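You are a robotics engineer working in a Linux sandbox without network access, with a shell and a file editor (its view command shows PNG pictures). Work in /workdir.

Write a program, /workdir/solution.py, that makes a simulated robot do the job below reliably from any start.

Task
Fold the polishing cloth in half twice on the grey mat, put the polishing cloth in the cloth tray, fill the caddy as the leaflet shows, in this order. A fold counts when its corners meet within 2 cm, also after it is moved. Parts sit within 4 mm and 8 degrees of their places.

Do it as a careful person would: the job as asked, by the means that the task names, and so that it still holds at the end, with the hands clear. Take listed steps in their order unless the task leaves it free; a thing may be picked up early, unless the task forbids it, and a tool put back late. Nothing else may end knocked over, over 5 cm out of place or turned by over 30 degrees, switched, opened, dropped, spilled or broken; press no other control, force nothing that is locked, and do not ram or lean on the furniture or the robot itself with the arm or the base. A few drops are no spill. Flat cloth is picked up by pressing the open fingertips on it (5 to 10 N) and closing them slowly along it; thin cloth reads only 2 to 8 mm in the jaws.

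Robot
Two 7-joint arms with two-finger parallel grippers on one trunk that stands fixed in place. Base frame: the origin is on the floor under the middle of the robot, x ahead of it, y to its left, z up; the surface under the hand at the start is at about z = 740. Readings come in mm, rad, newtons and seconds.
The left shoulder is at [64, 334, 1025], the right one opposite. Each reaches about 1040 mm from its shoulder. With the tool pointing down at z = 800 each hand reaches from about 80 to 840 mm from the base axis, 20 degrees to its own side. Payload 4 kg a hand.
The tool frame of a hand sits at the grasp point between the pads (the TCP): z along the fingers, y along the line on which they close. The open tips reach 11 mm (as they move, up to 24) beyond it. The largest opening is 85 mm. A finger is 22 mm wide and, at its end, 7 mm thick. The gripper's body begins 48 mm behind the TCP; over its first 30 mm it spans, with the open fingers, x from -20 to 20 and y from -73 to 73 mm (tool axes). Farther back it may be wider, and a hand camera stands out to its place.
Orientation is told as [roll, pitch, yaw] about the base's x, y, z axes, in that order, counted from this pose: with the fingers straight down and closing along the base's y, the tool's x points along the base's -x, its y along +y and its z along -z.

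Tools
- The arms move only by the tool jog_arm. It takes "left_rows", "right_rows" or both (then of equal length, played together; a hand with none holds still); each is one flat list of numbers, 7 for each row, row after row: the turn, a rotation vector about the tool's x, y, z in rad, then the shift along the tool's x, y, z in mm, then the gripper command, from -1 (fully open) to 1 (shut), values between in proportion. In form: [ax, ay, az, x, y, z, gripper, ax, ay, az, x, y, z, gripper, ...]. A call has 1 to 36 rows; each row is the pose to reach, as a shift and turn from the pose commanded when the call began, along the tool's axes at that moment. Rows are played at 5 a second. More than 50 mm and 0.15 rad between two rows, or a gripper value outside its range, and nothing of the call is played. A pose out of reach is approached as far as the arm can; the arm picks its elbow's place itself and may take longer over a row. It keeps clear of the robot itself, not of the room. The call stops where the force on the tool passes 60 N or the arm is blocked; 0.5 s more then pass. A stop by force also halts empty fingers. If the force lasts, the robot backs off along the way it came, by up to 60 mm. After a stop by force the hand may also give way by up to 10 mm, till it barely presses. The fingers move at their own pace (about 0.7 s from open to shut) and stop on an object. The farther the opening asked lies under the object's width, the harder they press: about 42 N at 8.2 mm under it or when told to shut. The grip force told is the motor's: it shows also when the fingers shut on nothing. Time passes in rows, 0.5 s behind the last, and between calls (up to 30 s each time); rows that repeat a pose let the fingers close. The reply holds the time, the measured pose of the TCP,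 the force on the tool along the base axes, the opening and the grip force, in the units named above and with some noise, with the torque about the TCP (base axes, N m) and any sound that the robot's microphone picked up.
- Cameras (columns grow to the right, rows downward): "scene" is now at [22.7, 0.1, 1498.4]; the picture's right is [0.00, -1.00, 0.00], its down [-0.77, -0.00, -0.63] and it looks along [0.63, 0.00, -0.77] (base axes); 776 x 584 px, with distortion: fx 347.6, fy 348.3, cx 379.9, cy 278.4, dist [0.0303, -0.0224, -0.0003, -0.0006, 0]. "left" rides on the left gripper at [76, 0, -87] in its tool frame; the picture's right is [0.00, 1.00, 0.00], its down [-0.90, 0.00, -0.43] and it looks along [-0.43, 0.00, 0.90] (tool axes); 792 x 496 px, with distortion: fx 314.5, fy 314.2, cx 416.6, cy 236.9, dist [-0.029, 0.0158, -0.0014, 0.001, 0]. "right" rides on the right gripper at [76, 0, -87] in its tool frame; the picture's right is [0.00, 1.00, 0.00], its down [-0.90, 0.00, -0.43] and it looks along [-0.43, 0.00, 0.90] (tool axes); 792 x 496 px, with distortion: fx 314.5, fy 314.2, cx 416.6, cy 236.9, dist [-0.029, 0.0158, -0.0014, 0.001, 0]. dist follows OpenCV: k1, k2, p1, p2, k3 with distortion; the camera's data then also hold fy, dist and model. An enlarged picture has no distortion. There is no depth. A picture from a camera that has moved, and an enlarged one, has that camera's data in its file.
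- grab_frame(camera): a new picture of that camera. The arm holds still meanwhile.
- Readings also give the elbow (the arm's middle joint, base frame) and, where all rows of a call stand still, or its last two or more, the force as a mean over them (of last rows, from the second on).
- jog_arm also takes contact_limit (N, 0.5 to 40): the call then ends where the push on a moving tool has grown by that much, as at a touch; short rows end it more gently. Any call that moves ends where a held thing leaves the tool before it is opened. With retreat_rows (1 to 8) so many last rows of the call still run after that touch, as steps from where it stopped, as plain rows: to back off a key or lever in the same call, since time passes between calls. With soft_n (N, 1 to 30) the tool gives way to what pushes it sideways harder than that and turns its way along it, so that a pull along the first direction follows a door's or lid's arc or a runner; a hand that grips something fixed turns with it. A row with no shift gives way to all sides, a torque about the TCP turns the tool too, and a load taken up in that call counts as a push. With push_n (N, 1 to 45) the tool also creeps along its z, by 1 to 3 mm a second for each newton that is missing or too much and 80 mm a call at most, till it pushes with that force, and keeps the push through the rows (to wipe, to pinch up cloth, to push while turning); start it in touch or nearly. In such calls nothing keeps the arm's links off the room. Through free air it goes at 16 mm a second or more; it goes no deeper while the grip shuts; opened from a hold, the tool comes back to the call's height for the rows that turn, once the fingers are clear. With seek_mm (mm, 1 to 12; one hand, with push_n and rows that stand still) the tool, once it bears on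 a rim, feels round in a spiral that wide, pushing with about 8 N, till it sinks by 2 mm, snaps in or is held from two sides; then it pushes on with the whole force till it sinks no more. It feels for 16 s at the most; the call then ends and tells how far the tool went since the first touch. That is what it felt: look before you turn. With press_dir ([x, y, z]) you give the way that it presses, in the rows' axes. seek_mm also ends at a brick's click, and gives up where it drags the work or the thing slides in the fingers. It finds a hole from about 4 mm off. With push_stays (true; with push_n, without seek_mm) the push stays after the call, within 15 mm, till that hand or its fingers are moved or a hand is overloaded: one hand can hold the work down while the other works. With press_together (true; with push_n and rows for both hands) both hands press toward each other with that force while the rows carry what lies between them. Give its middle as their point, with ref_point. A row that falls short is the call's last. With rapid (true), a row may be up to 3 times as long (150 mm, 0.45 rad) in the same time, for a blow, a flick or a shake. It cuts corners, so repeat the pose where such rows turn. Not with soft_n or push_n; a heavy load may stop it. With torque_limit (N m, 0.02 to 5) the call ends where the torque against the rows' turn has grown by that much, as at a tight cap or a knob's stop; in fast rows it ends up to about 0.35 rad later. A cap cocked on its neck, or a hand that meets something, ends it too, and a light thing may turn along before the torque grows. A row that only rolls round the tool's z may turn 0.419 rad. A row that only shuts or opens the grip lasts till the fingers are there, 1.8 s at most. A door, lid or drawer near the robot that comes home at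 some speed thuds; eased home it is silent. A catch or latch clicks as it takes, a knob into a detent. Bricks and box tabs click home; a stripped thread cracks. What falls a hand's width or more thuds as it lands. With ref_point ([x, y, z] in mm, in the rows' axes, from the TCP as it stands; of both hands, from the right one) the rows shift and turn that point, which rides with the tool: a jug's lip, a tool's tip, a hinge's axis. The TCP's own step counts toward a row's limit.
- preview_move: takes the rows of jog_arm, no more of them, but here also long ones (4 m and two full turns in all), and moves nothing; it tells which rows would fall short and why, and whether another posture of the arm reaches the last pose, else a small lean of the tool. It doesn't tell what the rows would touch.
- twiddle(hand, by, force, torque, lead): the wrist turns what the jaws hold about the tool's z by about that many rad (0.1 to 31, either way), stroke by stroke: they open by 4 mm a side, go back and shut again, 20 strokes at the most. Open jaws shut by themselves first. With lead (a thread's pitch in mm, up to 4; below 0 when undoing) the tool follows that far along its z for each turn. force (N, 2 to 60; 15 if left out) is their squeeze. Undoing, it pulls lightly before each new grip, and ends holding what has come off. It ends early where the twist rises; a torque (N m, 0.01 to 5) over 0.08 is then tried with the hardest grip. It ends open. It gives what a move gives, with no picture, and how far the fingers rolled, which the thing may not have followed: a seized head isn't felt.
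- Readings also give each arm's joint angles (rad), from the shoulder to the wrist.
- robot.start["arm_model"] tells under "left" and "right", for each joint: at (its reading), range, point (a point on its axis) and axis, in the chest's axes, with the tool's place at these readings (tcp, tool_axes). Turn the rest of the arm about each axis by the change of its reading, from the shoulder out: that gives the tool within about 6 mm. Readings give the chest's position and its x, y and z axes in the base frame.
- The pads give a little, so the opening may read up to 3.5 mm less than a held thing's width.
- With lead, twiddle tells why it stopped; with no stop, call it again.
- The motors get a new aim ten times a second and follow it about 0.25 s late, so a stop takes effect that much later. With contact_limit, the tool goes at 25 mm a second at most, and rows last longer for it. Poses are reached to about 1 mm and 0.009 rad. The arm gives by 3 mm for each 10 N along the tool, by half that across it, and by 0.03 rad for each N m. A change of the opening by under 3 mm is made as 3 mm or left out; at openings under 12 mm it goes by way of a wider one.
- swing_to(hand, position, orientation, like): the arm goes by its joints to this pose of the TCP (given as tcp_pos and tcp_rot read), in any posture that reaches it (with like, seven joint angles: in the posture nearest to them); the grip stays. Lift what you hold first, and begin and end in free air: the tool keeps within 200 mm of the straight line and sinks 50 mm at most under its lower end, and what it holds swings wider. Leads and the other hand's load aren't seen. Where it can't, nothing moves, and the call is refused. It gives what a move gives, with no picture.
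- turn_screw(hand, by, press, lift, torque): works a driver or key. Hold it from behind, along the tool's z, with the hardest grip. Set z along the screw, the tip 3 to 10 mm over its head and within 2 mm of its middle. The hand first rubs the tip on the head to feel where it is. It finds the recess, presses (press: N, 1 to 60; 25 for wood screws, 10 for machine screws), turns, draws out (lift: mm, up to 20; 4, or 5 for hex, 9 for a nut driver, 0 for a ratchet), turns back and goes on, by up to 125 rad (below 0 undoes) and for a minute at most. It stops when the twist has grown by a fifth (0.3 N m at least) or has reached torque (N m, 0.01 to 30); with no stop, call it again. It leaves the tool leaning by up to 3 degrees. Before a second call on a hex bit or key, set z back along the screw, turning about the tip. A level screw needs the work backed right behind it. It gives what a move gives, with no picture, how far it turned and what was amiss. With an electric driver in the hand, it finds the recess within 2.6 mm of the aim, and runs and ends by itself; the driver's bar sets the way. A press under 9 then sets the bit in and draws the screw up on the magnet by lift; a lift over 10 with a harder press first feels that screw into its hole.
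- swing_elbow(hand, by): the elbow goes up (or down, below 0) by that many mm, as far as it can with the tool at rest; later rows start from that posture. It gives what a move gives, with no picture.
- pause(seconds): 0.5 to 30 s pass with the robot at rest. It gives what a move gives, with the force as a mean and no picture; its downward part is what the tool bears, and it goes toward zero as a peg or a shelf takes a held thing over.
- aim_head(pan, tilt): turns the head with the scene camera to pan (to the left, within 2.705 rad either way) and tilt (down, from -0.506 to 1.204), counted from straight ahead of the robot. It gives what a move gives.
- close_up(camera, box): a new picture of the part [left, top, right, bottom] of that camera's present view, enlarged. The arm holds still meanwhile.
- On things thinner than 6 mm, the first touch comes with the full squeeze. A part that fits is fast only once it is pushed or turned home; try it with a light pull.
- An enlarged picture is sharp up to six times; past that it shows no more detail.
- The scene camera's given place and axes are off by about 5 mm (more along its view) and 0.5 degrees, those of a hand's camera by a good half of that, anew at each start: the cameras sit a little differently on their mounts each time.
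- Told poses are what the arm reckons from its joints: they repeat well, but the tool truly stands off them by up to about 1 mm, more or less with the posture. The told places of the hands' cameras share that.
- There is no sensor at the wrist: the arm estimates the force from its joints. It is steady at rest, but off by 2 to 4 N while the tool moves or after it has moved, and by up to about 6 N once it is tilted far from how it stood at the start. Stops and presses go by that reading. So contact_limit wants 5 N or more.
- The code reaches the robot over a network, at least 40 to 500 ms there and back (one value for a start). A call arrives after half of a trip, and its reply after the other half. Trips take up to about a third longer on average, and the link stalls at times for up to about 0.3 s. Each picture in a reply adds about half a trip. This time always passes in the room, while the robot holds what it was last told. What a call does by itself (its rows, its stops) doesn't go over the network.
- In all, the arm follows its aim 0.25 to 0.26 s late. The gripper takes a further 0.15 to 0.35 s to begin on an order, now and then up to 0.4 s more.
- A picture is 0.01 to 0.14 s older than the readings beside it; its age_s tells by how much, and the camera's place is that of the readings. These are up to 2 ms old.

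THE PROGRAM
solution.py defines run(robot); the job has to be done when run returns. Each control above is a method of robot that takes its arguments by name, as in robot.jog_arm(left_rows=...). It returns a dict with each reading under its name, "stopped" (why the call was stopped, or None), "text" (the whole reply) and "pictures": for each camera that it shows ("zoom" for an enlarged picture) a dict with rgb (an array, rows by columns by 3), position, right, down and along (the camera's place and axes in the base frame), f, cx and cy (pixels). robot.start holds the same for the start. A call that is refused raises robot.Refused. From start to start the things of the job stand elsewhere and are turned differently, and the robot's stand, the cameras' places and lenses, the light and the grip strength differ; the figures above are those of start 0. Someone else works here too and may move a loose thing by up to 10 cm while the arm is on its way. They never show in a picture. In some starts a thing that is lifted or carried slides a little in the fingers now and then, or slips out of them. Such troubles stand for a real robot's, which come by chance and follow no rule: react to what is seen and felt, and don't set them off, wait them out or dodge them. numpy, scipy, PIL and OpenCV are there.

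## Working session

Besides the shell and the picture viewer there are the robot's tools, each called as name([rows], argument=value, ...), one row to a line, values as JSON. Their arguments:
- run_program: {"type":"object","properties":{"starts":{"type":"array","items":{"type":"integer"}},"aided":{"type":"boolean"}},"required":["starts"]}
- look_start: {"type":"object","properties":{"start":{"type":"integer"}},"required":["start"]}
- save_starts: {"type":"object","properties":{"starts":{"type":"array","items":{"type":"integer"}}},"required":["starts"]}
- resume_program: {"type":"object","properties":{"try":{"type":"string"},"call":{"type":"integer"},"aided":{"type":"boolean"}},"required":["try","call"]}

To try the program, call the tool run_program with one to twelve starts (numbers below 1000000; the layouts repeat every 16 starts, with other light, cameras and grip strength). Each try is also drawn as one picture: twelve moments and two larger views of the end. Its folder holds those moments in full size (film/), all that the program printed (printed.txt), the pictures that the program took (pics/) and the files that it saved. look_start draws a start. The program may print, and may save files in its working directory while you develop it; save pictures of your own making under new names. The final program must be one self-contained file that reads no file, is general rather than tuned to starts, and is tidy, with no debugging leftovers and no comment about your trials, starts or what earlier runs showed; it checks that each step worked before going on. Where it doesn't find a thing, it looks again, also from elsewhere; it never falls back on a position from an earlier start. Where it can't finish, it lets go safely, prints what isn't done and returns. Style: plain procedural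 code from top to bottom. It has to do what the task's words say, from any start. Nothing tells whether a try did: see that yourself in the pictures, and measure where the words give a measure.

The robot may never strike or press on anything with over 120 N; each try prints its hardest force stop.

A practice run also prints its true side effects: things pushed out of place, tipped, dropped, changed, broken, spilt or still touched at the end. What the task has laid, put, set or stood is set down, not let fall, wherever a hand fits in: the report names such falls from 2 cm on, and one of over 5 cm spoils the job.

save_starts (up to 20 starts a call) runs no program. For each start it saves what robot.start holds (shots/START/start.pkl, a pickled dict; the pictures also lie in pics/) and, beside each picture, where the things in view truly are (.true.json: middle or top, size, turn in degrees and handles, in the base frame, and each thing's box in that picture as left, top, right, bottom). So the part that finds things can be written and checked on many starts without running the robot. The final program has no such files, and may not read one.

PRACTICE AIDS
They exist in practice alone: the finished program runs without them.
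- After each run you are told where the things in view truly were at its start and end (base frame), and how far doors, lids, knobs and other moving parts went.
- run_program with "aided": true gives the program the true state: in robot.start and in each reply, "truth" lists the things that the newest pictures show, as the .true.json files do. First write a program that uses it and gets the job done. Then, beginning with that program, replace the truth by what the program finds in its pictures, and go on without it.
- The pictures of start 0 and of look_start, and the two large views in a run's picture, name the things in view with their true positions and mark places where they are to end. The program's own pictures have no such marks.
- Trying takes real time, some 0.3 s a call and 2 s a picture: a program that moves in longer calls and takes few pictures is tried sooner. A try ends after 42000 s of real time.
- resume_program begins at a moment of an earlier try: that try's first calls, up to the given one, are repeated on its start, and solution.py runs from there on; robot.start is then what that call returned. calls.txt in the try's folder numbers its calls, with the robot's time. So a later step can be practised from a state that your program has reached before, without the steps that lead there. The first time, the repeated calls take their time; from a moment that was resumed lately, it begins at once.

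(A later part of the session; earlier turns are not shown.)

```bash
cd /workdir && cat src/g_cloth.py
```

```text
# ---------------------------------------------------------------- room for the cloth

def spot(ahead, left, up=0.0):
    """A place counted from where the middle of the cloth's near edge is to lie."""
    return state["origin"] + vec(ahead, left, up)


def intrusion(spheres, depth, half_width):
    """How far these balls reach into a patch of the folding area."""
    ahead, left, _ = (spheres[:, :3] - state["origin"]).T
    return np.max(np.minimum(depth - ahead, left + half_width) + spheres[:, 3])


def in_the_way(name, foot, axis, half_width):
    """Whether a part lies in the folding area, or stands where the hand over it would knock it."""
    return intrusion(part_spheres(name, foot, axis), 370, 255 if axis[2] > 0.9 else half_width) > 0


def off_rim(p):
    """How far a place is outside the tray's rim; below zero inside it."""
    return np.abs(level(p - state["tray"]) @ spin(Z, state["tray turn"])).max() - TRAY[0] / 2


def ground(p):
    """The point of the mat, or of the tray's bottom, under a place."""
    return level(p, TABLE + 4 * (off_rim(p) < 0))


def find_tray_again():
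    tray = find_tray(look("scene", state["tray"], 330))
    need(tray is not None, "the tray is not to be seen")
    state["tray"], state["tray turn"] = tray


def move_away(name, room, half_width):
    """Set a part down outside the folding area, with that much room round it."""
    standing = state["parts"][name][1][2] > 0.9 or name != "lens brush"
    goals = [place for p in free_spots(name, lambda p: p[1] < spot(0, -200)[1])
             for place in ([(p, Z)] if standing else [lying(name, *p[:2], turn) for turn in (np.pi, -np.pi / 2)])]
    others = obstacles(name)
    goals = [(foot, axis) for foot, axis in goals if on_mat(foot, 15) and on_mat(foot + 125 * axis, 15)
             and not in_the_way(name, foot, axis, half_width) and distance(part_spheres(name, foot, axis), others) > room]
    _, goal = best_goal(name, goals[:12])
    need(goal, f"there is no place to put the {name}")
    shift_part(name, *goal)


def make_room(half_width):
    """Choose the folding area, to the right of the tray, and move out of it whatever is in the way."""
    for _ in range(8):
        survey()
        find_tray_again()
        edge = state["tray"][1] - TRAY[0] / 2 * (1 + abs(np.sin(state["tray turn"])))
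        state["origin"] = vec(np.clip(395, state["front"] + 55, state["front"] + 120), min(edge - 207, state["wall"] + 530), TABLE)
        name = next((name for name, place in state["parts"].items() if in_the_way(name, *place, half_width)), None)
        middle, angle = state["caddy"]
        caddy = caddy_spheres(middle, angle)
        blocks = intrusion(caddy, 150, 160) > 0
        shifts = sorted((vec(x, -y, 0) for x in range(0, 200, 10) for y in range(0, 160, 10)), key=norm)
        shifts = [shift for patch in [(200, 197)] + [(162, 172)] * bool(blocks) for shift in shifts if intrusion(caddy + [*shift, 0], *patch) < 0]
        if intrusion(caddy, 190, 185) > 0 and shift_caddy(shifts):
            continue
        if name:
            move_away(name, 15, half_width)
        elif blocks and state["parts"]:
            name = min(state["parts"], key=lambda name: distance(part_spheres(name, *state["parts"][name]), caddy))
            move_away(name, 60, half_width)
        else:
            return


def return_caddy():
    """Carry the caddy back if it had to make way for the cloth."""
    for _ in range(3):
        if norm(state["caddy shift"]) > 35:
            survey()
            shift_caddy([-share * state["caddy shift"] for share in (1, 0.8, 0.6)])


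# ---------------------------------------------------------------- seeing the cloth

def cloth_outline(centre, radius):
    """The outline of the cloth as the head sees it against the mat, with a point for each mm or so."""
    view = look("scene", centre, radius)
    cells = grid(state["front"] + np.arange(-2, 520), state["wall"] + np.arange(40, MAT[1] + 40), TABLE + 2)
    yellow = np.pad(evidence(view, "yellow")[1:-1, 1:-1], 1, constant_values=-1)
    if "lens brush" in state["parts"]:
        foot, axis = state["parts"]["lens brush"]
        handle = project(view, foot + rings([(-4, 12), (90, 12)]) @ axes_along(axis).T)
        cv2.fillConvexPoly(yellow, cv2.convexHull(handle.astype(np.int32)), -1)
    mask = cv2.morphologyEx((sample(view, yellow, cells) > 0).astype(np.uint8), cv2.MORPH_CLOSE, np.ones((3, 3)))
    contours = [c for c in cv2.findContours(mask, cv2.RETR_EXTERNAL, cv2.CHAIN_APPROX_NONE)[0] if cv2.contourArea(c) > 3000]
    need(contours, "the cloth is not to be seen")
    columns, rows = max(contours, key=cv2.contourArea)[:, 0].T
    note('truth', true_corners() - state['origin'] if TRUTH else 0) #dbg
    return level(cells[0, 0], TABLE) + np.column_stack([rows, columns, 0 * rows])


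def tip_toward(outline, way):
    """The cloth's farthest point that way, and the way into the cloth from there."""
    points = np.roll(outline, -np.argmax(outline @ way), axis=0)
    inward = unit(unit(points[35:70].mean(axis=0) - points[0]) + unit(points[-70:-35].mean(axis=0) - points[0]) - 0.3 * unit(way))
    return points[0], inward


def corner_toward(outline, way):
    """The cloth's corner that way, and how far in mm it is from a flat, square one."""
    points = np.roll(outline, -np.argmax(outline @ way), axis=0)[:, :2].astype(np.float32)
    lines = [cv2.fitLine(side, cv2.DIST_HUBER, 0, 0.01, 0.01)[:, 0] for side in (points[18:85], points[-85:-18])]
    normals = np.array([(line[1], -line[0]) for line in lines])
    meeting = np.linalg.lstsq(normals, [normal @ line[2:] for normal, line in zip(normals, lines)], rcond=None)[0]
    gaps = np.linalg.norm(points - meeting, axis=1)
    return level(points[gaps.argmin()], TABLE), gaps.min() + 25 * abs(normals[0] @ normals[1])


def near_edge(outline):
    """The cloth's near corners by hand, the ways along that edge (leftward) and off it, and the worst flaw in mm."""
    found = {hand: corner_toward(outline, SIDE[hand] * Y - X) for hand in HANDS}
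    corners = {hand: found[hand][0] for hand in HANDS}
    along = unit(corners["left"] - corners["right"])
    flaws = [flaw for _, flaw in found.values()] + [abs(norm(corners["left"] - corners["right"]) - CLOTH) / 2]
    note('edge', *[c - state['origin'] for c in corners.values()], np.array(flaws)) #dbg
    return corners, along, np.cross(along, Z), max(flaws)


def edge_scores(shade, on_cloth, faint):
    """For each cell, how well a layer's edge runs from there to the last column, with no other edge in the rows beyond it."""
    along, across = np.meshgrid(np.arange(-6, 7), np.arange(-6, 7))
    steps = []
    for slope in (0, -0.4, 0.4, -0.8, 0.8):
        u, w = np.array([across - slope * along, along + slope * across]) / np.hypot(1, slope)
        kernel = u * (np.exp(-u ** 2) - 0.085 * np.exp(-u ** 2 / 6)) * np.exp(-w ** 2 / 12)
        step = cv2.filter2D(shade, -1, 2 * kernel / np.abs(kernel).sum())
        steps.append(np.maximum(step, -0.4 * step) * (1 - 0.3 * abs(slope)))
    edge = np.clip((np.max(steps, axis=0) - faint) / (2 * faint), 0, 1) * on_cloth
    beyond = np.maximum.accumulate((edge * (np.argmax(steps, axis=0) < 3))[::-1])[::-1]
    scores = edge - 0.3 - 0.8 * np.pad(beyond[6:], ((0, 6), (0, 0)))
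    for column in range(scores.shape[1] - 2, -1, -1):
        scores[:, column] += np.maximum(scores[:, column + 1], ndimage.maximum_filter1d(scores[:, column + 1], 3) - 0.22)
    return scores


def corner_cells(corner, side, height):
    """Points half a mm apart round a near corner; rows and columns both run into the cloth."""
    inside = np.arange(-40, 68, 0.5)
    return corner + grid(inside, -side * inside, height)


def is_cloth(view, cells):
    return sample(view, ((np.abs(view["hue"] - 48) < 20) & (view["saturation"] > 0.17)).astype(np.float32), cells) > 0.5


def top_corner(views, corner, side, layers):
    """Where the two edges of the top layer meet, as a steep and a flat view agree on it.

    A curled corner looks blunt; its tip lies midway between the two shoulders.
    """
    cells, rises = corner_cells(corner, side, 3 * layers - 1), np.arange(-4, 6 * layers - 3)
    scores = np.zeros(cells.shape[:2]) - np.abs(rises - 2)[:, None, None]
    for view, faint, weight in zip(views, (0.015, 0.025), (0.6, 1)):
        cloth, pixels = is_cloth(view, cells), project(view, cells)
        need(cloth.mean() > 0.1, "the cloth's corner is not to be seen")
        shade = sample(view, np.log(cv2.GaussianBlur(view["rgb"][..., :2].mean(axis=2, dtype=np.float32), (0, 0), 0.7) + 6), cells)
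        shade = np.where(cloth, shade, np.minimum(shade, np.median(shade[cloth]) - 0.5))
        shown = ndimage.maximum_filter(cloth, 3) & np.all((pixels > 2) & (pixels + 3 < view["rgb"].shape[1::-1]), axis=-1)
        wedge = np.where(shown, edge_scores(shade, shown, faint) + edge_scores(shade.T, shown.T, faint).T, -500)
        sight = cells[108, 108] - view["place"]
        parallax = 2 * sight[:2] * (1, -side) / sight[2]
        scores += [weight * ndimage.shift(ndimage.maximum_filter(wedge, 3), rise * parallax, order=0, cval=-500) for rise in rises]
    rise, row, column = np.unravel_index(np.argmax(scores), scores.shape)
    rows, columns = np.indices(cells.shape[:2])
    nearby = np.where(np.hypot(rows - row, columns - column) < 50, scores.max(axis=0) + 0.3 * (rows + columns), -np.inf)
    shoulders = [np.argmax(nearby + bias * (rows - columns)) for bias in (0.7, -0.7)]
    return cells.reshape(-1, 3)[shoulders].mean(axis=0) + rises[rise] * Z


def lowest_corner(view, corner, side, top):
    """The corner that shows from under the top one near where it is expected; if none does, it lies hidden."""
    cells, inward = corner_cells(corner, side, 1.5), vec(1, -side, 0)
    cloth = ndimage.binary_opening(is_cloth(view, cells), np.ones((3, 3)))
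    labels = ndimage.label(cloth)[0]
    cloth = labels == np.argmax(np.bincount(labels[cloth], minlength=1))
    points = cells[cloth & (cv2.GaussianBlur(cloth.astype(np.float32), (0, 0), 5) < 0.4)]
    covered = unproject(view, project(view, top), corner[2] + 1.5)
    points = points[(np.linalg.norm(points - corner, axis=1) < 22) & (np.linalg.norm(points - covered, axis=1) > 5)]
    if len(points):
        return ground(points[np.argmin(points @ inward)] - 1.5 * inward)
    return corner + inward * np.maximum(inward * (top - corner), 0)


def stray_edges(middle, half_width, margin):
    """How many square mm of edges run across the folded cloth round that place, so far inside its outline."""
    view, cells = look("scene", middle, half_width + 30), level(middle, TABLE) + grid(np.arange(-110, 110), np.arange(-half_width, half_width), 5)
    inner = ndimage.distance_transform_edt(np.pad(ndimage.binary_fill_holes(is_cloth(view, cells)), 1))[1:-1, 1:-1] > margin
    steps = ndimage.gaussian_gradient_magnitude(sample(view, np.log(view["value"]), cells), 1)
    note('flap', margin, int(np.sum(steps[inner] > 0.03))); tag('flap') #dbg
    return np.sum(steps[inner] > 0.03)


# ---------------------------------------------------------------- handling the cloth

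def slant(hand, inward, forward=0.0):
    """The tool closing along x, with its camera outward and its fingers pointing inward and forward."""
    return pointed(pointed(upright(SIDE[hand] * Y), -SIDE[hand] * Y, inward), X, forward)


def closing_along(hand, way):
    """The tool straight down and closing that way, with its camera outward or away from the robot."""
    side = np.cross(Z, way)
    return upright(side * np.sign(side @ (X + 1.5 * SIDE[hand] * Y)))


def within_reach(hand, place):
    return norm(level(place - SHOULDER[hand])) < 735


def step_aside(*hands):
    """Take the hands up and out to their own sides."""
    ways = {}
    for hand in hands:
        p = state["aim"][hand][0]
        ways[hand] = [(level(p, max(p[2], 860)),), (spot(20, SIDE[hand] * 300, 190), upright(X), 30)]
    need(move(ways, step=48), "a hand was stopped on its way")


def kept_clear(p, R):
    """The waypoint that has the shut fingertips at p, with the tool set more upright if it would touch something."""
    def room(waypoint):
        own = hand_spheres(0)
        own[:, :3] = waypoint[0] + own[:, :3] @ waypoint[1].T
        return min(distance(own[8:], obstacles()), 12)

    lean = np.cross(R[:, 2], -Z)
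    return max((tips_at(p, spin(lean, share * np.arcsin(norm(lean))) @ R) for share in (0, 0.25, 0.5, 0.75, 1)), key=room)


def sweep(grips, layers, drop):
    """Pin the cloth with one finger and slowly sweep its edge against that finger with the other, which is lower by that drop.

    The drop has to be less than the cloth's thickness, or the pinning finger bears no load and the lowest layer slides under it.
    """
    press, steps = 2 if layers == 1 else 5, int(min(bite for _, _, bite in grips.values()) / 3.3)
    above, down, shut = {}, {}, {}
    for hand, (edge, inward, bite) in grips.items():
        spare = next((spare for spare in (10 + 2 * layers, 9) if abs(off_rim(edge - spare * inward)) > 13), 6)
        R, gap = closing_along(hand, inward), bite + spare
        stretch = level(edge + bite * inward - SHOULDER[hand])
        lean = np.clip((norm(stretch) - 705) / 250, 0.15 * (OTHER[hand] in state["pinching"] and R[0, 0] > 0.95), 0.2)
        R = pointed(R, R[:, 0], lean * np.sign(stretch @ R[:, 0]))

        def at(opening, height=0):
            tilt = min(drop / (opening + 7), 0.035 * min(layers, 2))
            up = height - press + 10 * lean + (opening / 2 + 7) * tilt
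            return tips_at(ground(edge) + (bite - opening / 2) * inward + up * Z, pointed(R, inward, tilt), opening)
        above[hand], down[hand] = [at(gap, 100)] * bool(norm(tips(hand) - edge) > 60) + [at(gap, 26)], at(gap)
        shut[hand] = [at(opening) for opening in (*np.linspace(gap, 13, steps)[1:], 0)]
    need(move(above, step=48), "a hand was stopped on its way to the cloth")
    move(down, step=6, hold=1, contact_limit=22 + 8 * (layers > 1))
    need(all(tips(hand)[2] < ground(tips(hand))[2] + 14 for hand in grips), "a finger met something on its way to the cloth")
    note('F', *[state['now'][hand + '_wrist_force'][2] for hand in grips]) #dbg
    move(shut, hold=3)
    note('W', layers, *[width(hand) for hand in grips]) #dbg


def pinch(grips, layers=1, least=1.35):
    """Take hold of the cloth; a grip is a point of its edge, the way into it and how far in to pin it.

    A hand that gets too little tries again farther in.
    """
    need(layers > 1 or all(clear_of_rim(edge, inward) for edge, inward, _ in grips.values()), "the cloth lies against the tray")
    for more, least in ((0, least), (0.6, least), (1.2, 0.9)):
        sweep(grips, layers, 0.68 * layers + more * (layers == 1))
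        state["pinching"].update({hand: bite for hand, (_, _, bite) in grips.items() if width(hand) >= least})
        grips = {hand: (edge, inward, bite + 6) for hand, (edge, inward, bite) in grips.items() if hand not in state["pinching"]}
< truncated lines 277-527 >
             for hand in HANDS}
    if not succeeds(carry, ways(((217, 78, 0), (167, 105, 0.1), (117, 110, 0.3), (62, 80, 0.6), (36, 52, 0.78))), step=30, hold=1):
        need(all(tips(hand)[0] < corners[hand][0] + 120 for hand in HANDS), "the cloth slipped")
    outline = cloth_outline(spot(60, 0), 200)
    for hand in HANDS:
        moved = outline[np.argmax(outline @ (SIDE[hand] * along - back))]
        note('moved', hand, moved - corners[hand], state['pinching'].get(hand)) #dbg
        if norm(moved - corners[hand]) < 35:
            corners[hand] = moved
    move({hand: [kept_clear(p, R) for p, R in way] for hand, way in ways(((14, 33, 0.9), (0, 10, 1))).items()}, step=20, hold=1)
    release(*HANDS)
    return corners


def finger_way(hand, places, layers, heights):
    """Waypoints for the shut fingertips, straight down, at these heights over that many layers of cloth."""
    R = upright(state["aim"][hand][1][:, 0])
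    return [tips_at(ground(place) + (2 * layers + up) * Z, R) for place, up in zip(places, heights)]


def pat(places, layers):
    """Tip over what stands up at the top layer's rim and press it flat; a place is a point of the rim and the way in."""
    def way(insides, heights):
        return {hand: finger_way(hand, place + np.outer(insides, inward), layers, heights) for hand, (place, inward) in places.items()}

    need(move(way((42, 42), (60, 25)), step=48), "a hand was stopped on its way to the cloth")
    move(way((40, 12, 8, 8), (13, 11, 6, -3.5)), step=10, hold=1)
    note('F', *[state['now'][hand + '_wrist_force'][2] for hand in places]) #dbg
    move(way((8, 8), (15, 50)))


def rub(strokes, layers, press=2.0):
    """Draw the top layer along with the shut fingertips; a stroke is a place and a shift. Short ones are left out."""
    def way(shares, heights):
        return {hand: finger_way(hand, place + np.outer(shares, shift), layers, heights) for hand, (place, shift) in strokes.items()}

    strokes = {hand: stroke for hand, stroke in strokes.items() if norm(stroke[1]) > 3.5}
    if strokes:
        note('rub', *[x for hand, (p, s) in strokes.items() for x in (hand, p - state['origin'], s)]) #dbg
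        need(move(way((0, 0), (70, 30)), step=48), "a hand was stopped on its way to the cloth")
        move(way((0, 0, 0, 1), (10, -press, -press, -press)), step=8, hold=1)
        note('F', *[state['now'][hand + '_wrist_force'][2] for hand in strokes]) #dbg
        move(way((1, 1), (15, 60)), step=45)


def peek(places, layers):
    """Look aslant at near corners of the cloth; a place is a corner and its side. Returns where the top layer's and the lowest lie."""
    views, seen = {hand: [] for hand in places}, {}
    for out, up, tip in ((65, 180, 0), (125, 150, 0.12)):
        ways, centres = {}, {}
        for hand, (corner, side) in places.items():
            outward, centres[hand] = heading(2.1 * side), corner + vec(12, -8 * side, 2 * layers)
            R = pointed(upright(outward), -outward, tip)
            ways[hand] = (centres[hand] + out * outward + up * Z - R @ state["cameras"][hand]["place"], R, OPEN)
        need(move(ways, step=48, hold=1), "a hand was stopped on its way")
        for hand in places:
            views[hand].append(look(hand, centres[hand], 58))
    for hand, (corner, side) in places.items():
        top = top_corner(views[hand], corner, side, layers)
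        seen[hand] = ground(top), lowest_corner(views[hand][0], corner, side, top)
        peeked(hand, corner, side, layers, top, seen[hand][1]) #dbg
    return seen


def match_corners(corners):
    """Rub the top layer till its corners lie on the two below. Returns the lower two, and how far to the right the top layer lies."""
    along, back = edge_axes(corners)
    inward = {hand: unit(back - SIDE[hand] * along) for hand in HANDS}
    pat({hand: (corners[hand], inward[hand]) for hand in HANDS}, 2)
    outward = dict.fromkeys(HANDS, np.zeros(3))
    for tries in range(6):
        seen = peek({hand: (corners[hand], SIDE[hand]) for hand in HANDS}, 2)
        for hand, (_, outermost) in seen.items():
            if norm(outward[hand]) > 8 and (outermost - corners[hand]) @ unit(outward[hand]) > 9:
                seen[hand] = outermost, corners[hand]
        tops, corners = ({hand: seen[hand][layer] for hand in HANDS} for layer in (0, 1))
        errors = {hand: corners[hand] + 3 * inward[hand] - LEAD * along - tops[hand] for hand in HANDS}
        note('errors', *errors.values()) #dbg
        need(max(map(norm, errors.values())) < 60, "the first fold is far out")
        left, right = (errors[hand] @ along for hand in HANDS)
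        aside, stretch = (left + right) / 2, max(left - right - 8, 0) / 2
        if max(1.3 * abs(aside), stretch, *(abs(error @ back) for error in errors.values())) < 4.5 + 1.5 * tries:
            return corners, aside + LEAD
        behind = {hand: max(errors[hand] @ back, 0) * back for hand in HANDS}
        sideways = {hand: SIDE[hand] * np.interp(SIDE[hand] * aside + stretch, (0, 3, 60), (0, 5.5, 72)) for hand in HANDS}
        outward = {hand: sideways[hand] * along + min(errors[hand] @ back, 0) * back for hand in HANDS}
        rub({hand: (tops[hand] + 110 * back - 22 * SIDE[hand] * along, 1.3 * behind[hand]) for hand in HANDS}, 2)
        rub({hand: (tops[hand] + behind[hand] + 36 * inward[hand], outward[hand]) for hand in HANDS}, 2)
    raise Failed("the corners of the first fold won't meet")


def left_behind():
    """Whether the lower layer still lies on the mat where the right hand has lifted the cloth's end."""
    view = look("right", tips("right"), 95)
    cells = level(tips("right"), TABLE + 1) + grid(np.arange(-35, -5), np.arange(26, 38), 0)
    note('behind', np.mean(sample(view, evidence(view, "yellow"), cells) > 0), true_corners() - tips('right') if TRUTH else 0) #dbg
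    return np.mean(sample(view, evidence(view, "yellow"), cells) > 0) > 0.5


def fold_again(corners, beyond, bite):
    """Take the left end of the doubled cloth with both hands and turn it over onto the right end, like a page, or that far beyond.

    Returns whether the hands had both layers; if not, they have put the end back.
    """
    along, back = edge_axes(corners)
    step_aside(*HANDS)
    need(stray_edges((corners["left"] + corners["right"]) / 2 + 80 * back, 185, 16) < 60, "a corner of the first fold is turned in")
    outline = cloth_outline(spot(80, 0), 200)

    def rim(outline, corner, outward, ahead):
        points = outline[np.abs((outline - corner) @ back - ahead) < 6]
        need(len(points), "the cloth is not where it was")
        return corner + ahead * back + np.max((points - corner) @ outward) * outward

    depth = np.max(((outline - corners["left"]) @ back)[(corners["left"] - outline) @ along < 60], initial=0) - 7
    note('depth', depth, beyond) #dbg
    need(130 < depth < 180, "the first fold is not in half")
    pinch({"left": (rim(outline, corners["left"], along, depth - 14), -along, 44)}, layers=2, least=3.1)
    carry({"left": [(tips("left") + 14 * Z, pointed(pointed(upright(back), -back, 0.2), -along, 0.9))]})
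    drawn = cloth_outline(corners["left"] + vec(60, -40, 0), 120)
    tag('left'); note('corner', tip_toward(drawn, along - back)[0] - corners['left']) #dbg
    pinch({"right": (rim(drawn, tip_toward(drawn, along - back)[0], along, 54), -along, bite)}, layers=2, least=3.1)
    starts = {hand: (tips(hand), state["aim"][hand][1]) for hand in HANDS}
    ends = {"left": rim(outline, corners["right"], -along, depth - 22) + (52 - beyond) * along,
            "right": corners["right"] + 58 * back + (60 - beyond) * along}
    short = (norm(level(ends["left"] - SHOULDER["left"])) - 690) / 290
    lasts = {"left": pointed(pointed(upright(back), back, np.clip(short / 2, -0.1, 0.2)), -along, max(short + 0.1, 0.64)),
             "right": pointed(upright(back), along, 0.9)}

    def ways(steps):
        return {hand: [(level(p, TABLE) + share * (ends[hand] - level(p, TABLE)) + up * Z,
                        Rotation.from_rotvec(turn_between(R, lasts[hand]) * min(1.6 * share, 1)).as_matrix() @ R) for share, up in steps]
                for hand, (p, R) in starts.items()}

    carry(ways([(0.1, 38)]), step=30, hold=1)
    if left_behind():
        carry(ways([(0, 14)]), step=12)
        release("right")
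        step_aside("right")
        release("left")
        return False
    for step in ((0.29, 73), (0.36, 81), (0.43, 87), (0.5, 90), (0.59, 87)):
        carry(ways([step]), step=30, hold=1)
        raise_elbow()
    carry(ways(((0.7, 77), (0.88, 47), (1, 20))), step=30, hold=1)
    note('W', *map(width, HANDS)); look("scene", spot(70, -70), 120); tag('down') #dbg
    move({hand: (state["aim"][hand][0] + 3 * Z, None, 26) for hand in HANDS}, hold=1)
    state["pinching"].clear()
    wiped = {"left": (state["aim"]["left"][0] - 52 * along - 7 * Z,),
             "right": tips_at(ends["right"] - 58 * along + 14 * Z, pointed(upright(back), along, 0.36), 26)}
    move({hand: [wiped[hand], (wiped[hand][0] + vec(0, 40 * (hand == "left"), 60),)] for hand in HANDS}, step=15)
    step_aside(*HANDS)
    tag('wiped') #dbg
    for most in (100, 300):
        iron(corners["right"], along)
        step_aside(*HANDS)
        if stray_edges(corners["right"] + 80 * (along + back), 110, 38) < most:
            return True
    raise Failed("a layer of the cloth flipped over")


def iron(corner, along):
    """Hold the folded cloth down and stroke its right edge open and flat."""
    back = np.cross(along, Z)
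    pin = corner + 38 * back + 130 * along
    need(move({"right": tips_at(corner + 60 * back + 30 * along + 70 * Z, upright(back))}, step=48), "a hand was stopped on its way")
    way = [tips_at(pin + up * Z, slant("left", 0.5)) for up in (80, 30, 3)]
    need(move({"left": way[:2]}, step=48) and move({"left": way[2]}, step=8, hold=1), "a hand was stopped on its way to the cloth")
    note('pin', state['now']['left_wrist_force']) #dbg
    for ahead, up in ((130, 1), (55, -2), (18, -2)):
        end = corner + ahead * back
        stroke = finger_way("right", end + np.outer((70, 70, 70, 4, 4), unit(pin - end)), 4, (40, 20, up, up, 30))
        need(move({"right": stroke[:2]}) and move({"right": stroke[2:]}, step=10), "a hand was stopped as it stroked the cloth")
    move({"left": [(way[2][0] + shift,) for shift in (20 * Z, vec(0, 90, 90))]})


def match_top_corner(hand, corner, along, goal, tolerance, limit):
    """Rub the uppermost of the four corners till it lies about so far ahead and left of the lowest.

    Rubs drag the hidden layers along, so a corner that is off by more than the limit can't be mended by them.
    """
    back = np.cross(along, Z)
    diagonal = unit(along + back)
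    for tries in range(5):
        top, lowest = peek({hand: (corner, -1)}, 4)[hand]
        if tries == 0 and off_rim(corner) < 0:
            corner = lowest
        error = corner + goal[0] * back + goal[1] * along - top
        note('error', error) #dbg
        need(norm(error) < limit, "the second fold is far out")
        if norm(error) < tolerance + 1.5 * tries:
            return
        error -= tolerance / 3 * unit(error)
        inward, press = max(error @ along, 0) * along + max(error @ back, 0) * back, 2 + 0.6 * tries
        outward = error - inward
        rub({hand: (top + 100 * unit(inward) + 25 * diagonal, 1.2 * inward)}, 4, press)
        if error @ along < -10 and tries % 2:
            rub({hand: (top + 125 * back + 22 * along, (error @ along) * along)}, 4, press)
        else:
            rub({hand: (top + inward + 30 * diagonal, 1.1 * outward)}, 4, press)
        pat({hand: (corner, diagonal)}, 4)
    raise Failed("the corners of the second fold won't meet")


def folded_outline(excess):
    """Look at the tray and the cloth with the hands out of the way, and check that the cloth is a square of half its size.

    A layer that has slid out makes the square larger: its two sides together may be longer only by that excess.
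    """
    step_aside(*HANDS)
    need(move({"left": (spot(-20, 480, 200),)}), "a hand was stopped on its way")
    find_tray_again()
    outline = cloth_outline(spot(80, 130), 280)
    sides = cv2.minAreaRect(outline[:, :2].astype(np.float32))[1]
    note('square', np.array(sides), max(map(off_rim, outline)), min(map(off_rim, outline))) #dbg
    need(min(sides) > 0.44 * CLOTH and sum(sides) < CLOTH + excess, "the layers of the cloth don't lie on each other")
    return outline


def draw_into_tray(outline):
    """Take the folded cloth by its last crease and draw it over the rim into the tray.

    The pinch pulls the upper layers ahead; with the fingers pointing forward, the bend round their tips makes up for that.
    """
    far, near = (corner_toward(outline, Y + side * X)[0] for side in (1, -1))
    crease = outline[np.argmin(np.linalg.norm(outline - (far + near) / 2 + 5 * X, axis=1))]
    pinch({"left": (crease, np.cross(unit(far - near), Z), 28)}, layers=4)
    left = heading(state["tray turn"] + np.pi / 2)
    R, end = closing_along("left", left), state["tray"] + 56 * left
    way = [(tips("left") + vec(10, 20, 30), 0), (end - 190 * left + 75 * Z, 0.25), (end - 60 * left + 62 * Z, 0.55), (end + 20 * Z, 0.6)]
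    carry({"left": [(p, pointed(R, left, lean)) for p, lean in way]}, step=25, hold=1)
    release("left")


def put_in_tray():
    """Move the folded cloth into the tray and see that its corners still meet there."""
    outline = folded_outline(23)
    for _ in range(3):
        if max(map(off_rim, outline)) < 0:
            break
        need(min(map(off_rim, outline)) > 10, "the cloth lies on the tray's rim")
        if not succeeds(draw_into_tray, outline):
            free_hands()
        outline = folded_outline(32)
    need(max(map(off_rim, outline)) < 0, "the cloth won't go into the tray")
    corner, left = ground(corner_toward(outline, -X - Y)[0]), heading(state["tray turn"] + np.pi / 2)
    tag('drawn') #dbg
    pat({"left": (corner, unit(left + np.cross(left, Z)))}, 4)
    match_top_corner("left", corner, left, (1, 3), 10, 30)
    outline = folded_outline(23.5)
    need(max(map(off_rim, outline)) < 0, "the cloth lies on the tray's rim")
    need(stray_edges(outline.mean(axis=0), 110, 28) < 70, "a layer of the cloth flipped over")


def fold_cloth():
    """Spread the cloth, fold it twice and put it in the tray."""
    if not succeeds(attempt, make_room, 215, tries=3):
        attempt(make_room, 180)
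    note('origin', state['origin'], state['front']) #dbg
    corners = fold_once(spread())
    for bite in (44, 47, 50):
        corners, aside = match_corners(corners)
        tag('once') #dbg
        beyond = np.clip(aside - 4, -2, 7)
        if fold_again(corners, beyond, bite):
            break
    else:
        raise Failed("the fingers can't get hold of both layers")
    match_top_corner("right", corners["right"], edge_axes(corners)[0], (-3, -3), 11, 25)
    tag('twice') #dbg
    put_in_tray()
    tag('tray') #dbg
```

```bash
cd /workdir && sed -n 275,530p src/g_cloth.py
```

```text
        state["pinching"].update({hand: bite for hand, (_, _, bite) in grips.items() if width(hand) >= least})
        grips = {hand: (edge, inward, bite + 6) for hand, (edge, inward, bite) in grips.items() if hand not in state["pinching"]}
        if not grips:
            return
        move({hand: [(state["aim"][hand][0] + 3 * Z, None, 24), (state["aim"][hand][0] + 20 * Z,)] for hand in grips}, step=10)
    raise Failed("the fingers can't get hold of the cloth")


def pinch_tips(found):
    """Pinch tips of the cloth (place, way in, flaw), and note which hands have got a clean corner."""
    pinch({hand: (tip, inward, 32) for hand, (tip, inward, _) in found.items()})
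    state["by corner"].update({hand: flaw < 14 and width(hand) < 3.6 for hand, (_, _, flaw) in found.items()})


def release(*hands):
    """Open the fingers a little and draw them up without dragging the cloth."""
    move({hand: (state["aim"][hand][0] + 3 * Z, None, 24) for hand in hands}, hold=1)
    ways = {}
    for hand in hands:
        p, R = state["aim"][hand]
        ways[hand] = [(p + 25 * Z - 8 * level(R[:, 2]), None, 36), (p + 70 * Z - 20 * level(R[:, 2]),)]
        state["pinching"].pop(hand, None)
    move(ways, step=20)


def carry(ways, **options):
    """Move the fingertips that pinch the cloth through these places and rotations."""
    arrived = move({hand: [kept_clear(p, R) for p, R in way] for hand, way in ways.items()}, **options)
    state["pinching"] = {hand: bite for hand, bite in state["pinching"].items() if width(hand) > 0.7}
    need(all(hand in state["pinching"] for hand in ways), "the cloth slipped")
    need(arrived or "contact_limit" in options, "a hand was stopped as it carried the cloth")


def carry_abreast(span, way, aside=0.0, **options):
    """Carry the cloth with the hands side by side; the way is a list of (ahead, up, slant)."""
    carry({hand: [(spot(ahead, aside + SIDE[hand] * span / 2, up), slant(hand, inward, inward / 5 + max(spot(ahead, 0)[0] - 680, 0) / 400))
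                  for ahead, up, inward in way] for hand in HANDS}, **options)


def lay_out(span, aside=0.0, drag=0.0):
    """Lay the hanging cloth down away from the robot, so that its lowest part is nearest, and look at it."""
    if span > 330:
        carry_abreast(span, [(-20, 235, 0.5), (40, 175, 0.3), (155, 85, 0.15)], step=30)
        carry_abreast(span - 15, [(190, 62, 0.12)])
    else:
        carry_abreast(span, [(-20 - drag, 298, 0.6), (85 - drag, 205, 0.6), (225 - drag, 80, 0.3), (262, 52, 0.3)], aside, step=30)
    return cloth_outline(spot(110, 0), 230)


def straighten(span, outline, tolerance):
    """Lay the cloth, held by two corners, down anew till its near edge lies straight and centred. Returns its outline and whether it does."""
    aside = 0.0
    for tries in range(3):
        corners, along, _, flaw = near_edge(outline)
        off_centre = (corners["left"] + corners["right"])[1] / 2 - spot(0, 0)[1]
        if flaw < tolerance + 2 * tries and -15 < off_centre < 8 and along[1] > 0.99:
            return outline, True
        if tries < 2:
            aside = np.clip(aside - off_centre * (flaw < 16), -40, 40)
            carry_abreast(span, [(105, 260, 0.6), (55, 335, 0.6), (-20, 335, 0.6)], aside, hold=4)
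            outline = lay_out(span, aside, 55)
    return outline, False


def take_near_side():
    """Pinch the cloth as it lies: its nearest tip with the right hand, its edge near the leftmost tip with the left."""
    step_aside(*HANDS)
    outline = cloth_outline(spot(150, 40), 400)
    near, inward = tip_toward(outline, -X - 0.5 * Y)
    left = tip_toward(outline, Y)[0]
    along = unit(left - near)
    back = np.cross(along, Z)
    side = outline[np.abs((left - outline) @ along - 55) < 2]
    pinch({"right": (near, inward, 33)})
    carry({"right": [(tips("right") + 8 * Z, pointed(state["aim"]["right"][1], Y - 0.5 * X, 0.3))]})
    pinch({"left": (side[np.argmin(side @ back)], back, 38)})


def hang(taut):
    """Lift the cloth by both grips and, if asked, draw them apart till it is taut. Returns their distance."""
    span = min(norm(tips("left") - tips("right")), 380)
    carry_abreast(span, [(110, 150, 0.3), (90, 340, 0.6), (-20, 365, 0.6)], hold=1 if taut else 4)
    if taut:
        carry_abreast(min(span + 120, 410), [(-20, 365, 0.6)], step=2.2, contact_limit=5)
        note('taut', span, norm(tips("left") - tips("right")), state['now']['left_wrist_force'], state['now']['right_wrist_force']) #dbg
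        span = norm(tips("left") - tips("right")) - 5
        carry_abreast(span, [(-20, 365, 0.6)], hold=4)
    return span


def trail(hand):
    """Let the cloth hang from one hand and lay it down so that its lowest part lies near the other. Returns its outline."""
    step_aside(OTHER[hand])
    carry({hand: [(spot(ahead, SIDE[hand] * out, up), slant(hand, inward, inward / 5))
                  for ahead, out, up, inward in ((150, 110, 220, 0.45), (20, 40, 365, 0.6), (0, 20, 365, 0.6), (0, 20, 365, 0.6),
                                                 (90, 70, 240, 0.6), (230, 170, 55, 0.6))]}, step=30)
    return cloth_outline(spot(110, 0), 230)


def can_take(hand, tip, inward):
    """Whether this hand gets at a tip of the cloth while the other holds its far side."""
    ahead, left, _ = tip - state["origin"]
    return -SIDE[hand] * left < min(120, 150 - 1.2 * ahead) and within_reach(hand, tip + 32 * inward)


def clear_of_rim(edge, inward):
    """Whether the fingers can pinch the cloth's edge here without the tray's rim between or under them."""
    outer, inner = off_rim(edge - 16 * inward), off_rim(edge + 36 * inward)
    return outer * inner > 0 and min(abs(outer + 2), abs(inner + 2)) > 10


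def fingers_fit(tip, inward):
    """Whether the open fingers can come down on either side of this tip of the cloth."""
    outer, inner = tip - 16 * inward, tip + 36 * inward
    fingers = np.array([[*p + up * Z, radius] for p in (outer, inner) for up, radius in ((12, 14), (60, 25), (110, 55))])
    return distance(fingers, obstacles()) > 0 and min(outer[0], inner[0]) > state["front"] + 4 and clear_of_rim(tip, inward)


def best_tip(outline, angles, cost):
    """Of the cloth's tips in these directions, the cheapest that is like a corner. Returns it, the way in and its flaw."""
    options = [(*tip_toward(outline, heading(angle)), corner_toward(outline, heading(angle))[1]) for angle in angles]
    return min(options, key=lambda option: min(option[2], 60) + cost(*option[:2]) + 100 * (not fingers_fit(*option[:2])))


def lowest_tip(hand, outline, own_side=False):
    """The corner that hung lowest and now lies nearest, for this hand to take; if asked, the one on the hand's own side."""
    angles = -SIDE[hand] * np.linspace(0.4, 0.66, 3) if own_side else np.linspace(-0.8, 0.8, 5)
    return best_tip(outline, np.pi + angles, lambda tip, inward: tip[0] / 4 + 25 * (not can_take(hand, tip, inward)))


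def take_any_tip():
    """Pinch a tip of the cloth wherever it has come to lie, and lift it. A folded cloth has its corners at the near right."""
    def cost(tip, inward):
        missed = sum(norm(tip - earlier) < 25 for earlier in state["tips tried"])
        return norm(tip - spot(0, -120)) / 7 + 60 * missed + 200 * (not any(within_reach(hand, tip + 32 * inward) for hand in HANDS))

    for hand in HANDS:
        park(hand)
    tip, inward, flaw = best_tip(cloth_outline(spot(150, 60), 420), np.arange(16) * np.pi / 8, cost)
    hand = "left" if tip[1] > 0 else "right"
    state["tips tried"].append(tip)
    step_aside(*HANDS)
    pinch_tips({hand: (tip, inward, flaw)})
    carry({hand: [(tips(hand) + 110 * Z, state["aim"][hand][1])]})
    state["tips tried"].clear()


def take_with_both_hands():
    """Give each free hand a grip on the cloth. Returns whether the grips will bear a pull."""
    if "tips tried" not in state:
        state["tips tried"], state["by corner"] = [], dict.fromkeys(HANDS, False)
        take_near_side()
        return False
    if not state["pinching"]:
        take_any_tip()
    for hand in HANDS:
        if hand not in state["pinching"]:
            pinch_tips({hand: lowest_tip(hand, trail(OTHER[hand]))})
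    return True


def near_tips(outline):
    """For each hand, the near corner on its side, the way into the cloth there and the corner's flaw."""
    corners, along, back, _ = near_edge(outline)
    return {hand: (corners[hand], unit(back - SIDE[hand] * along), corner_toward(outline, SIDE[hand] * Y - X)[1]) for hand in HANDS}


def take_near_corners(span):
    """Lay the open cloth down and take it anew by its near corners."""
    carry_abreast(span, [(235, 36, 0.2)])
    release(*HANDS)
    step_aside(*HANDS)
    pinch_tips(near_tips(cloth_outline(spot(110, 0), 230)))


def take_lowest_tip(span, outline, own_side):
    """Let go with one hand and, if it gets there, pinch the cloth's lowest tip with it.

    That is the hand that has held longer, unless it has a corner and the other is better placed or holds the opposite one.
    """
    hand, other = state["pinching"]
    reaches = {either: can_take(either, *lowest_tip(either, outline)[:2]) for either in HANDS}
    if state["by corner"][hand] and (not reaches[hand] or span > 330 and reaches[other]):
        hand = other
    if span <= 330:
        carry_abreast(span, [(240, 48, 0.6)])
    release(hand)
    tip, inward, flaw = lowest_tip(hand, outline, own_side)
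    note('tip', hand, tip - state['origin'], inward, flaw) #dbg
    if can_take(hand, tip, inward):
        pinch_tips({hand: (tip, inward, flaw)})


def open_out(tolerance):
    """Hang the cloth from both hands and lay it out. Returns its outline if it lies flat; if not, takes a better grip."""
    firm = take_with_both_hands()
    span = hang(firm)
    by_edge = 255 < span < 308
    outline = lay_out(span, drag=30 * by_edge)
    corners, along, _, flaw = near_edge(outline)
    open_wide = span < 310 and along[1] > 0.9 and flaw < 20
    if by_edge and along[1] > 0.9 and flaw < (45 if span > 275 or all(state["by corner"].values()) else 12):
        if min(corner[0] for corner in corners.values()) < spot(16, 0)[0]:
            outline, flat = straighten(span, outline, tolerance)
            if flat:
                return outline
            open_wide = True
    if open_wide and all(fingers_fit(tip, inward) for tip, inward, _ in near_tips(outline).values()):
        take_near_corners(span)
    else:
        take_lowest_tip(span, outline, own_side=not firm)
    return None


def spread():
    """Lay the cloth out flat, whatever state it is in, and keep hold of its far corners. Returns its outline.

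    Whichever way a cloth hangs, its lowest point is a corner. So each hand in turn takes the lowest point,
    till they hold the two ends of one edge. A hand that loses its grip takes a new one in the next round.
    """
    for rounds in range(10):
        try:
            if (outline := open_out(11 + max(rounds - 3, 0))) is not None:
                return outline
        except Failed as trouble:
            note('LOST', trouble, list(state['pinching'])) #dbg
            need(len(state["pinching"]) < 2, str(trouble))
    raise Failed("the cloth won't lie flat")


def edge_axes(corners):
    """The ways along the near edge (leftward) and off it."""
    along = unit(corners["left"] - corners["right"])
    return along, np.cross(along, Z)


def fold_once(outline):
    """Bring the far corners, which the hands hold, back onto the near ones, and return these.

    The lower half turns a little as the fold rolls over it, so the aim is taken again just before the end.
    """
    def ways(steps):
        along, back = edge_axes(corners)
        middle = (corners["left"] + corners["right"]) / 2 - LEAD * along
        return {hand: [(middle + (insets[hand] + ahead) * back + SIDE[hand] * (span / 2 + 5 * share) * along + up * Z,
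                        Rotation.from_rotvec(turns[hand] * share).as_matrix() @ firsts[hand]) for ahead, up, share in steps] for hand in HANDS}

    corners, along, back, _ = near_edge(outline)
    tag('flat') #dbg
    span = np.clip(norm(tips("left") - tips("right")), 262, 285)
    insets = {hand: np.interp(width(hand), (1.9, 2.3), (28, 17)) for hand in HANDS}
    firsts = {hand: state["aim"][hand][1] for hand in HANDS}
    turns = {hand: turn_between(firsts[hand], pointed(closing_along(hand, back - SIDE[hand] * along), 0.1 * back - SIDE[hand] * along, 0.25))
             for hand in HANDS}
    if not succeeds(carry, ways(((217, 78, 0), (167, 105, 0.1), (117, 110, 0.3), (62, 80, 0.6), (36, 52, 0.78))), step=30, hold=1):
        need(all(tips(hand)[0] < corners[hand][0] + 120 for hand in HANDS), "the cloth slipped")
```

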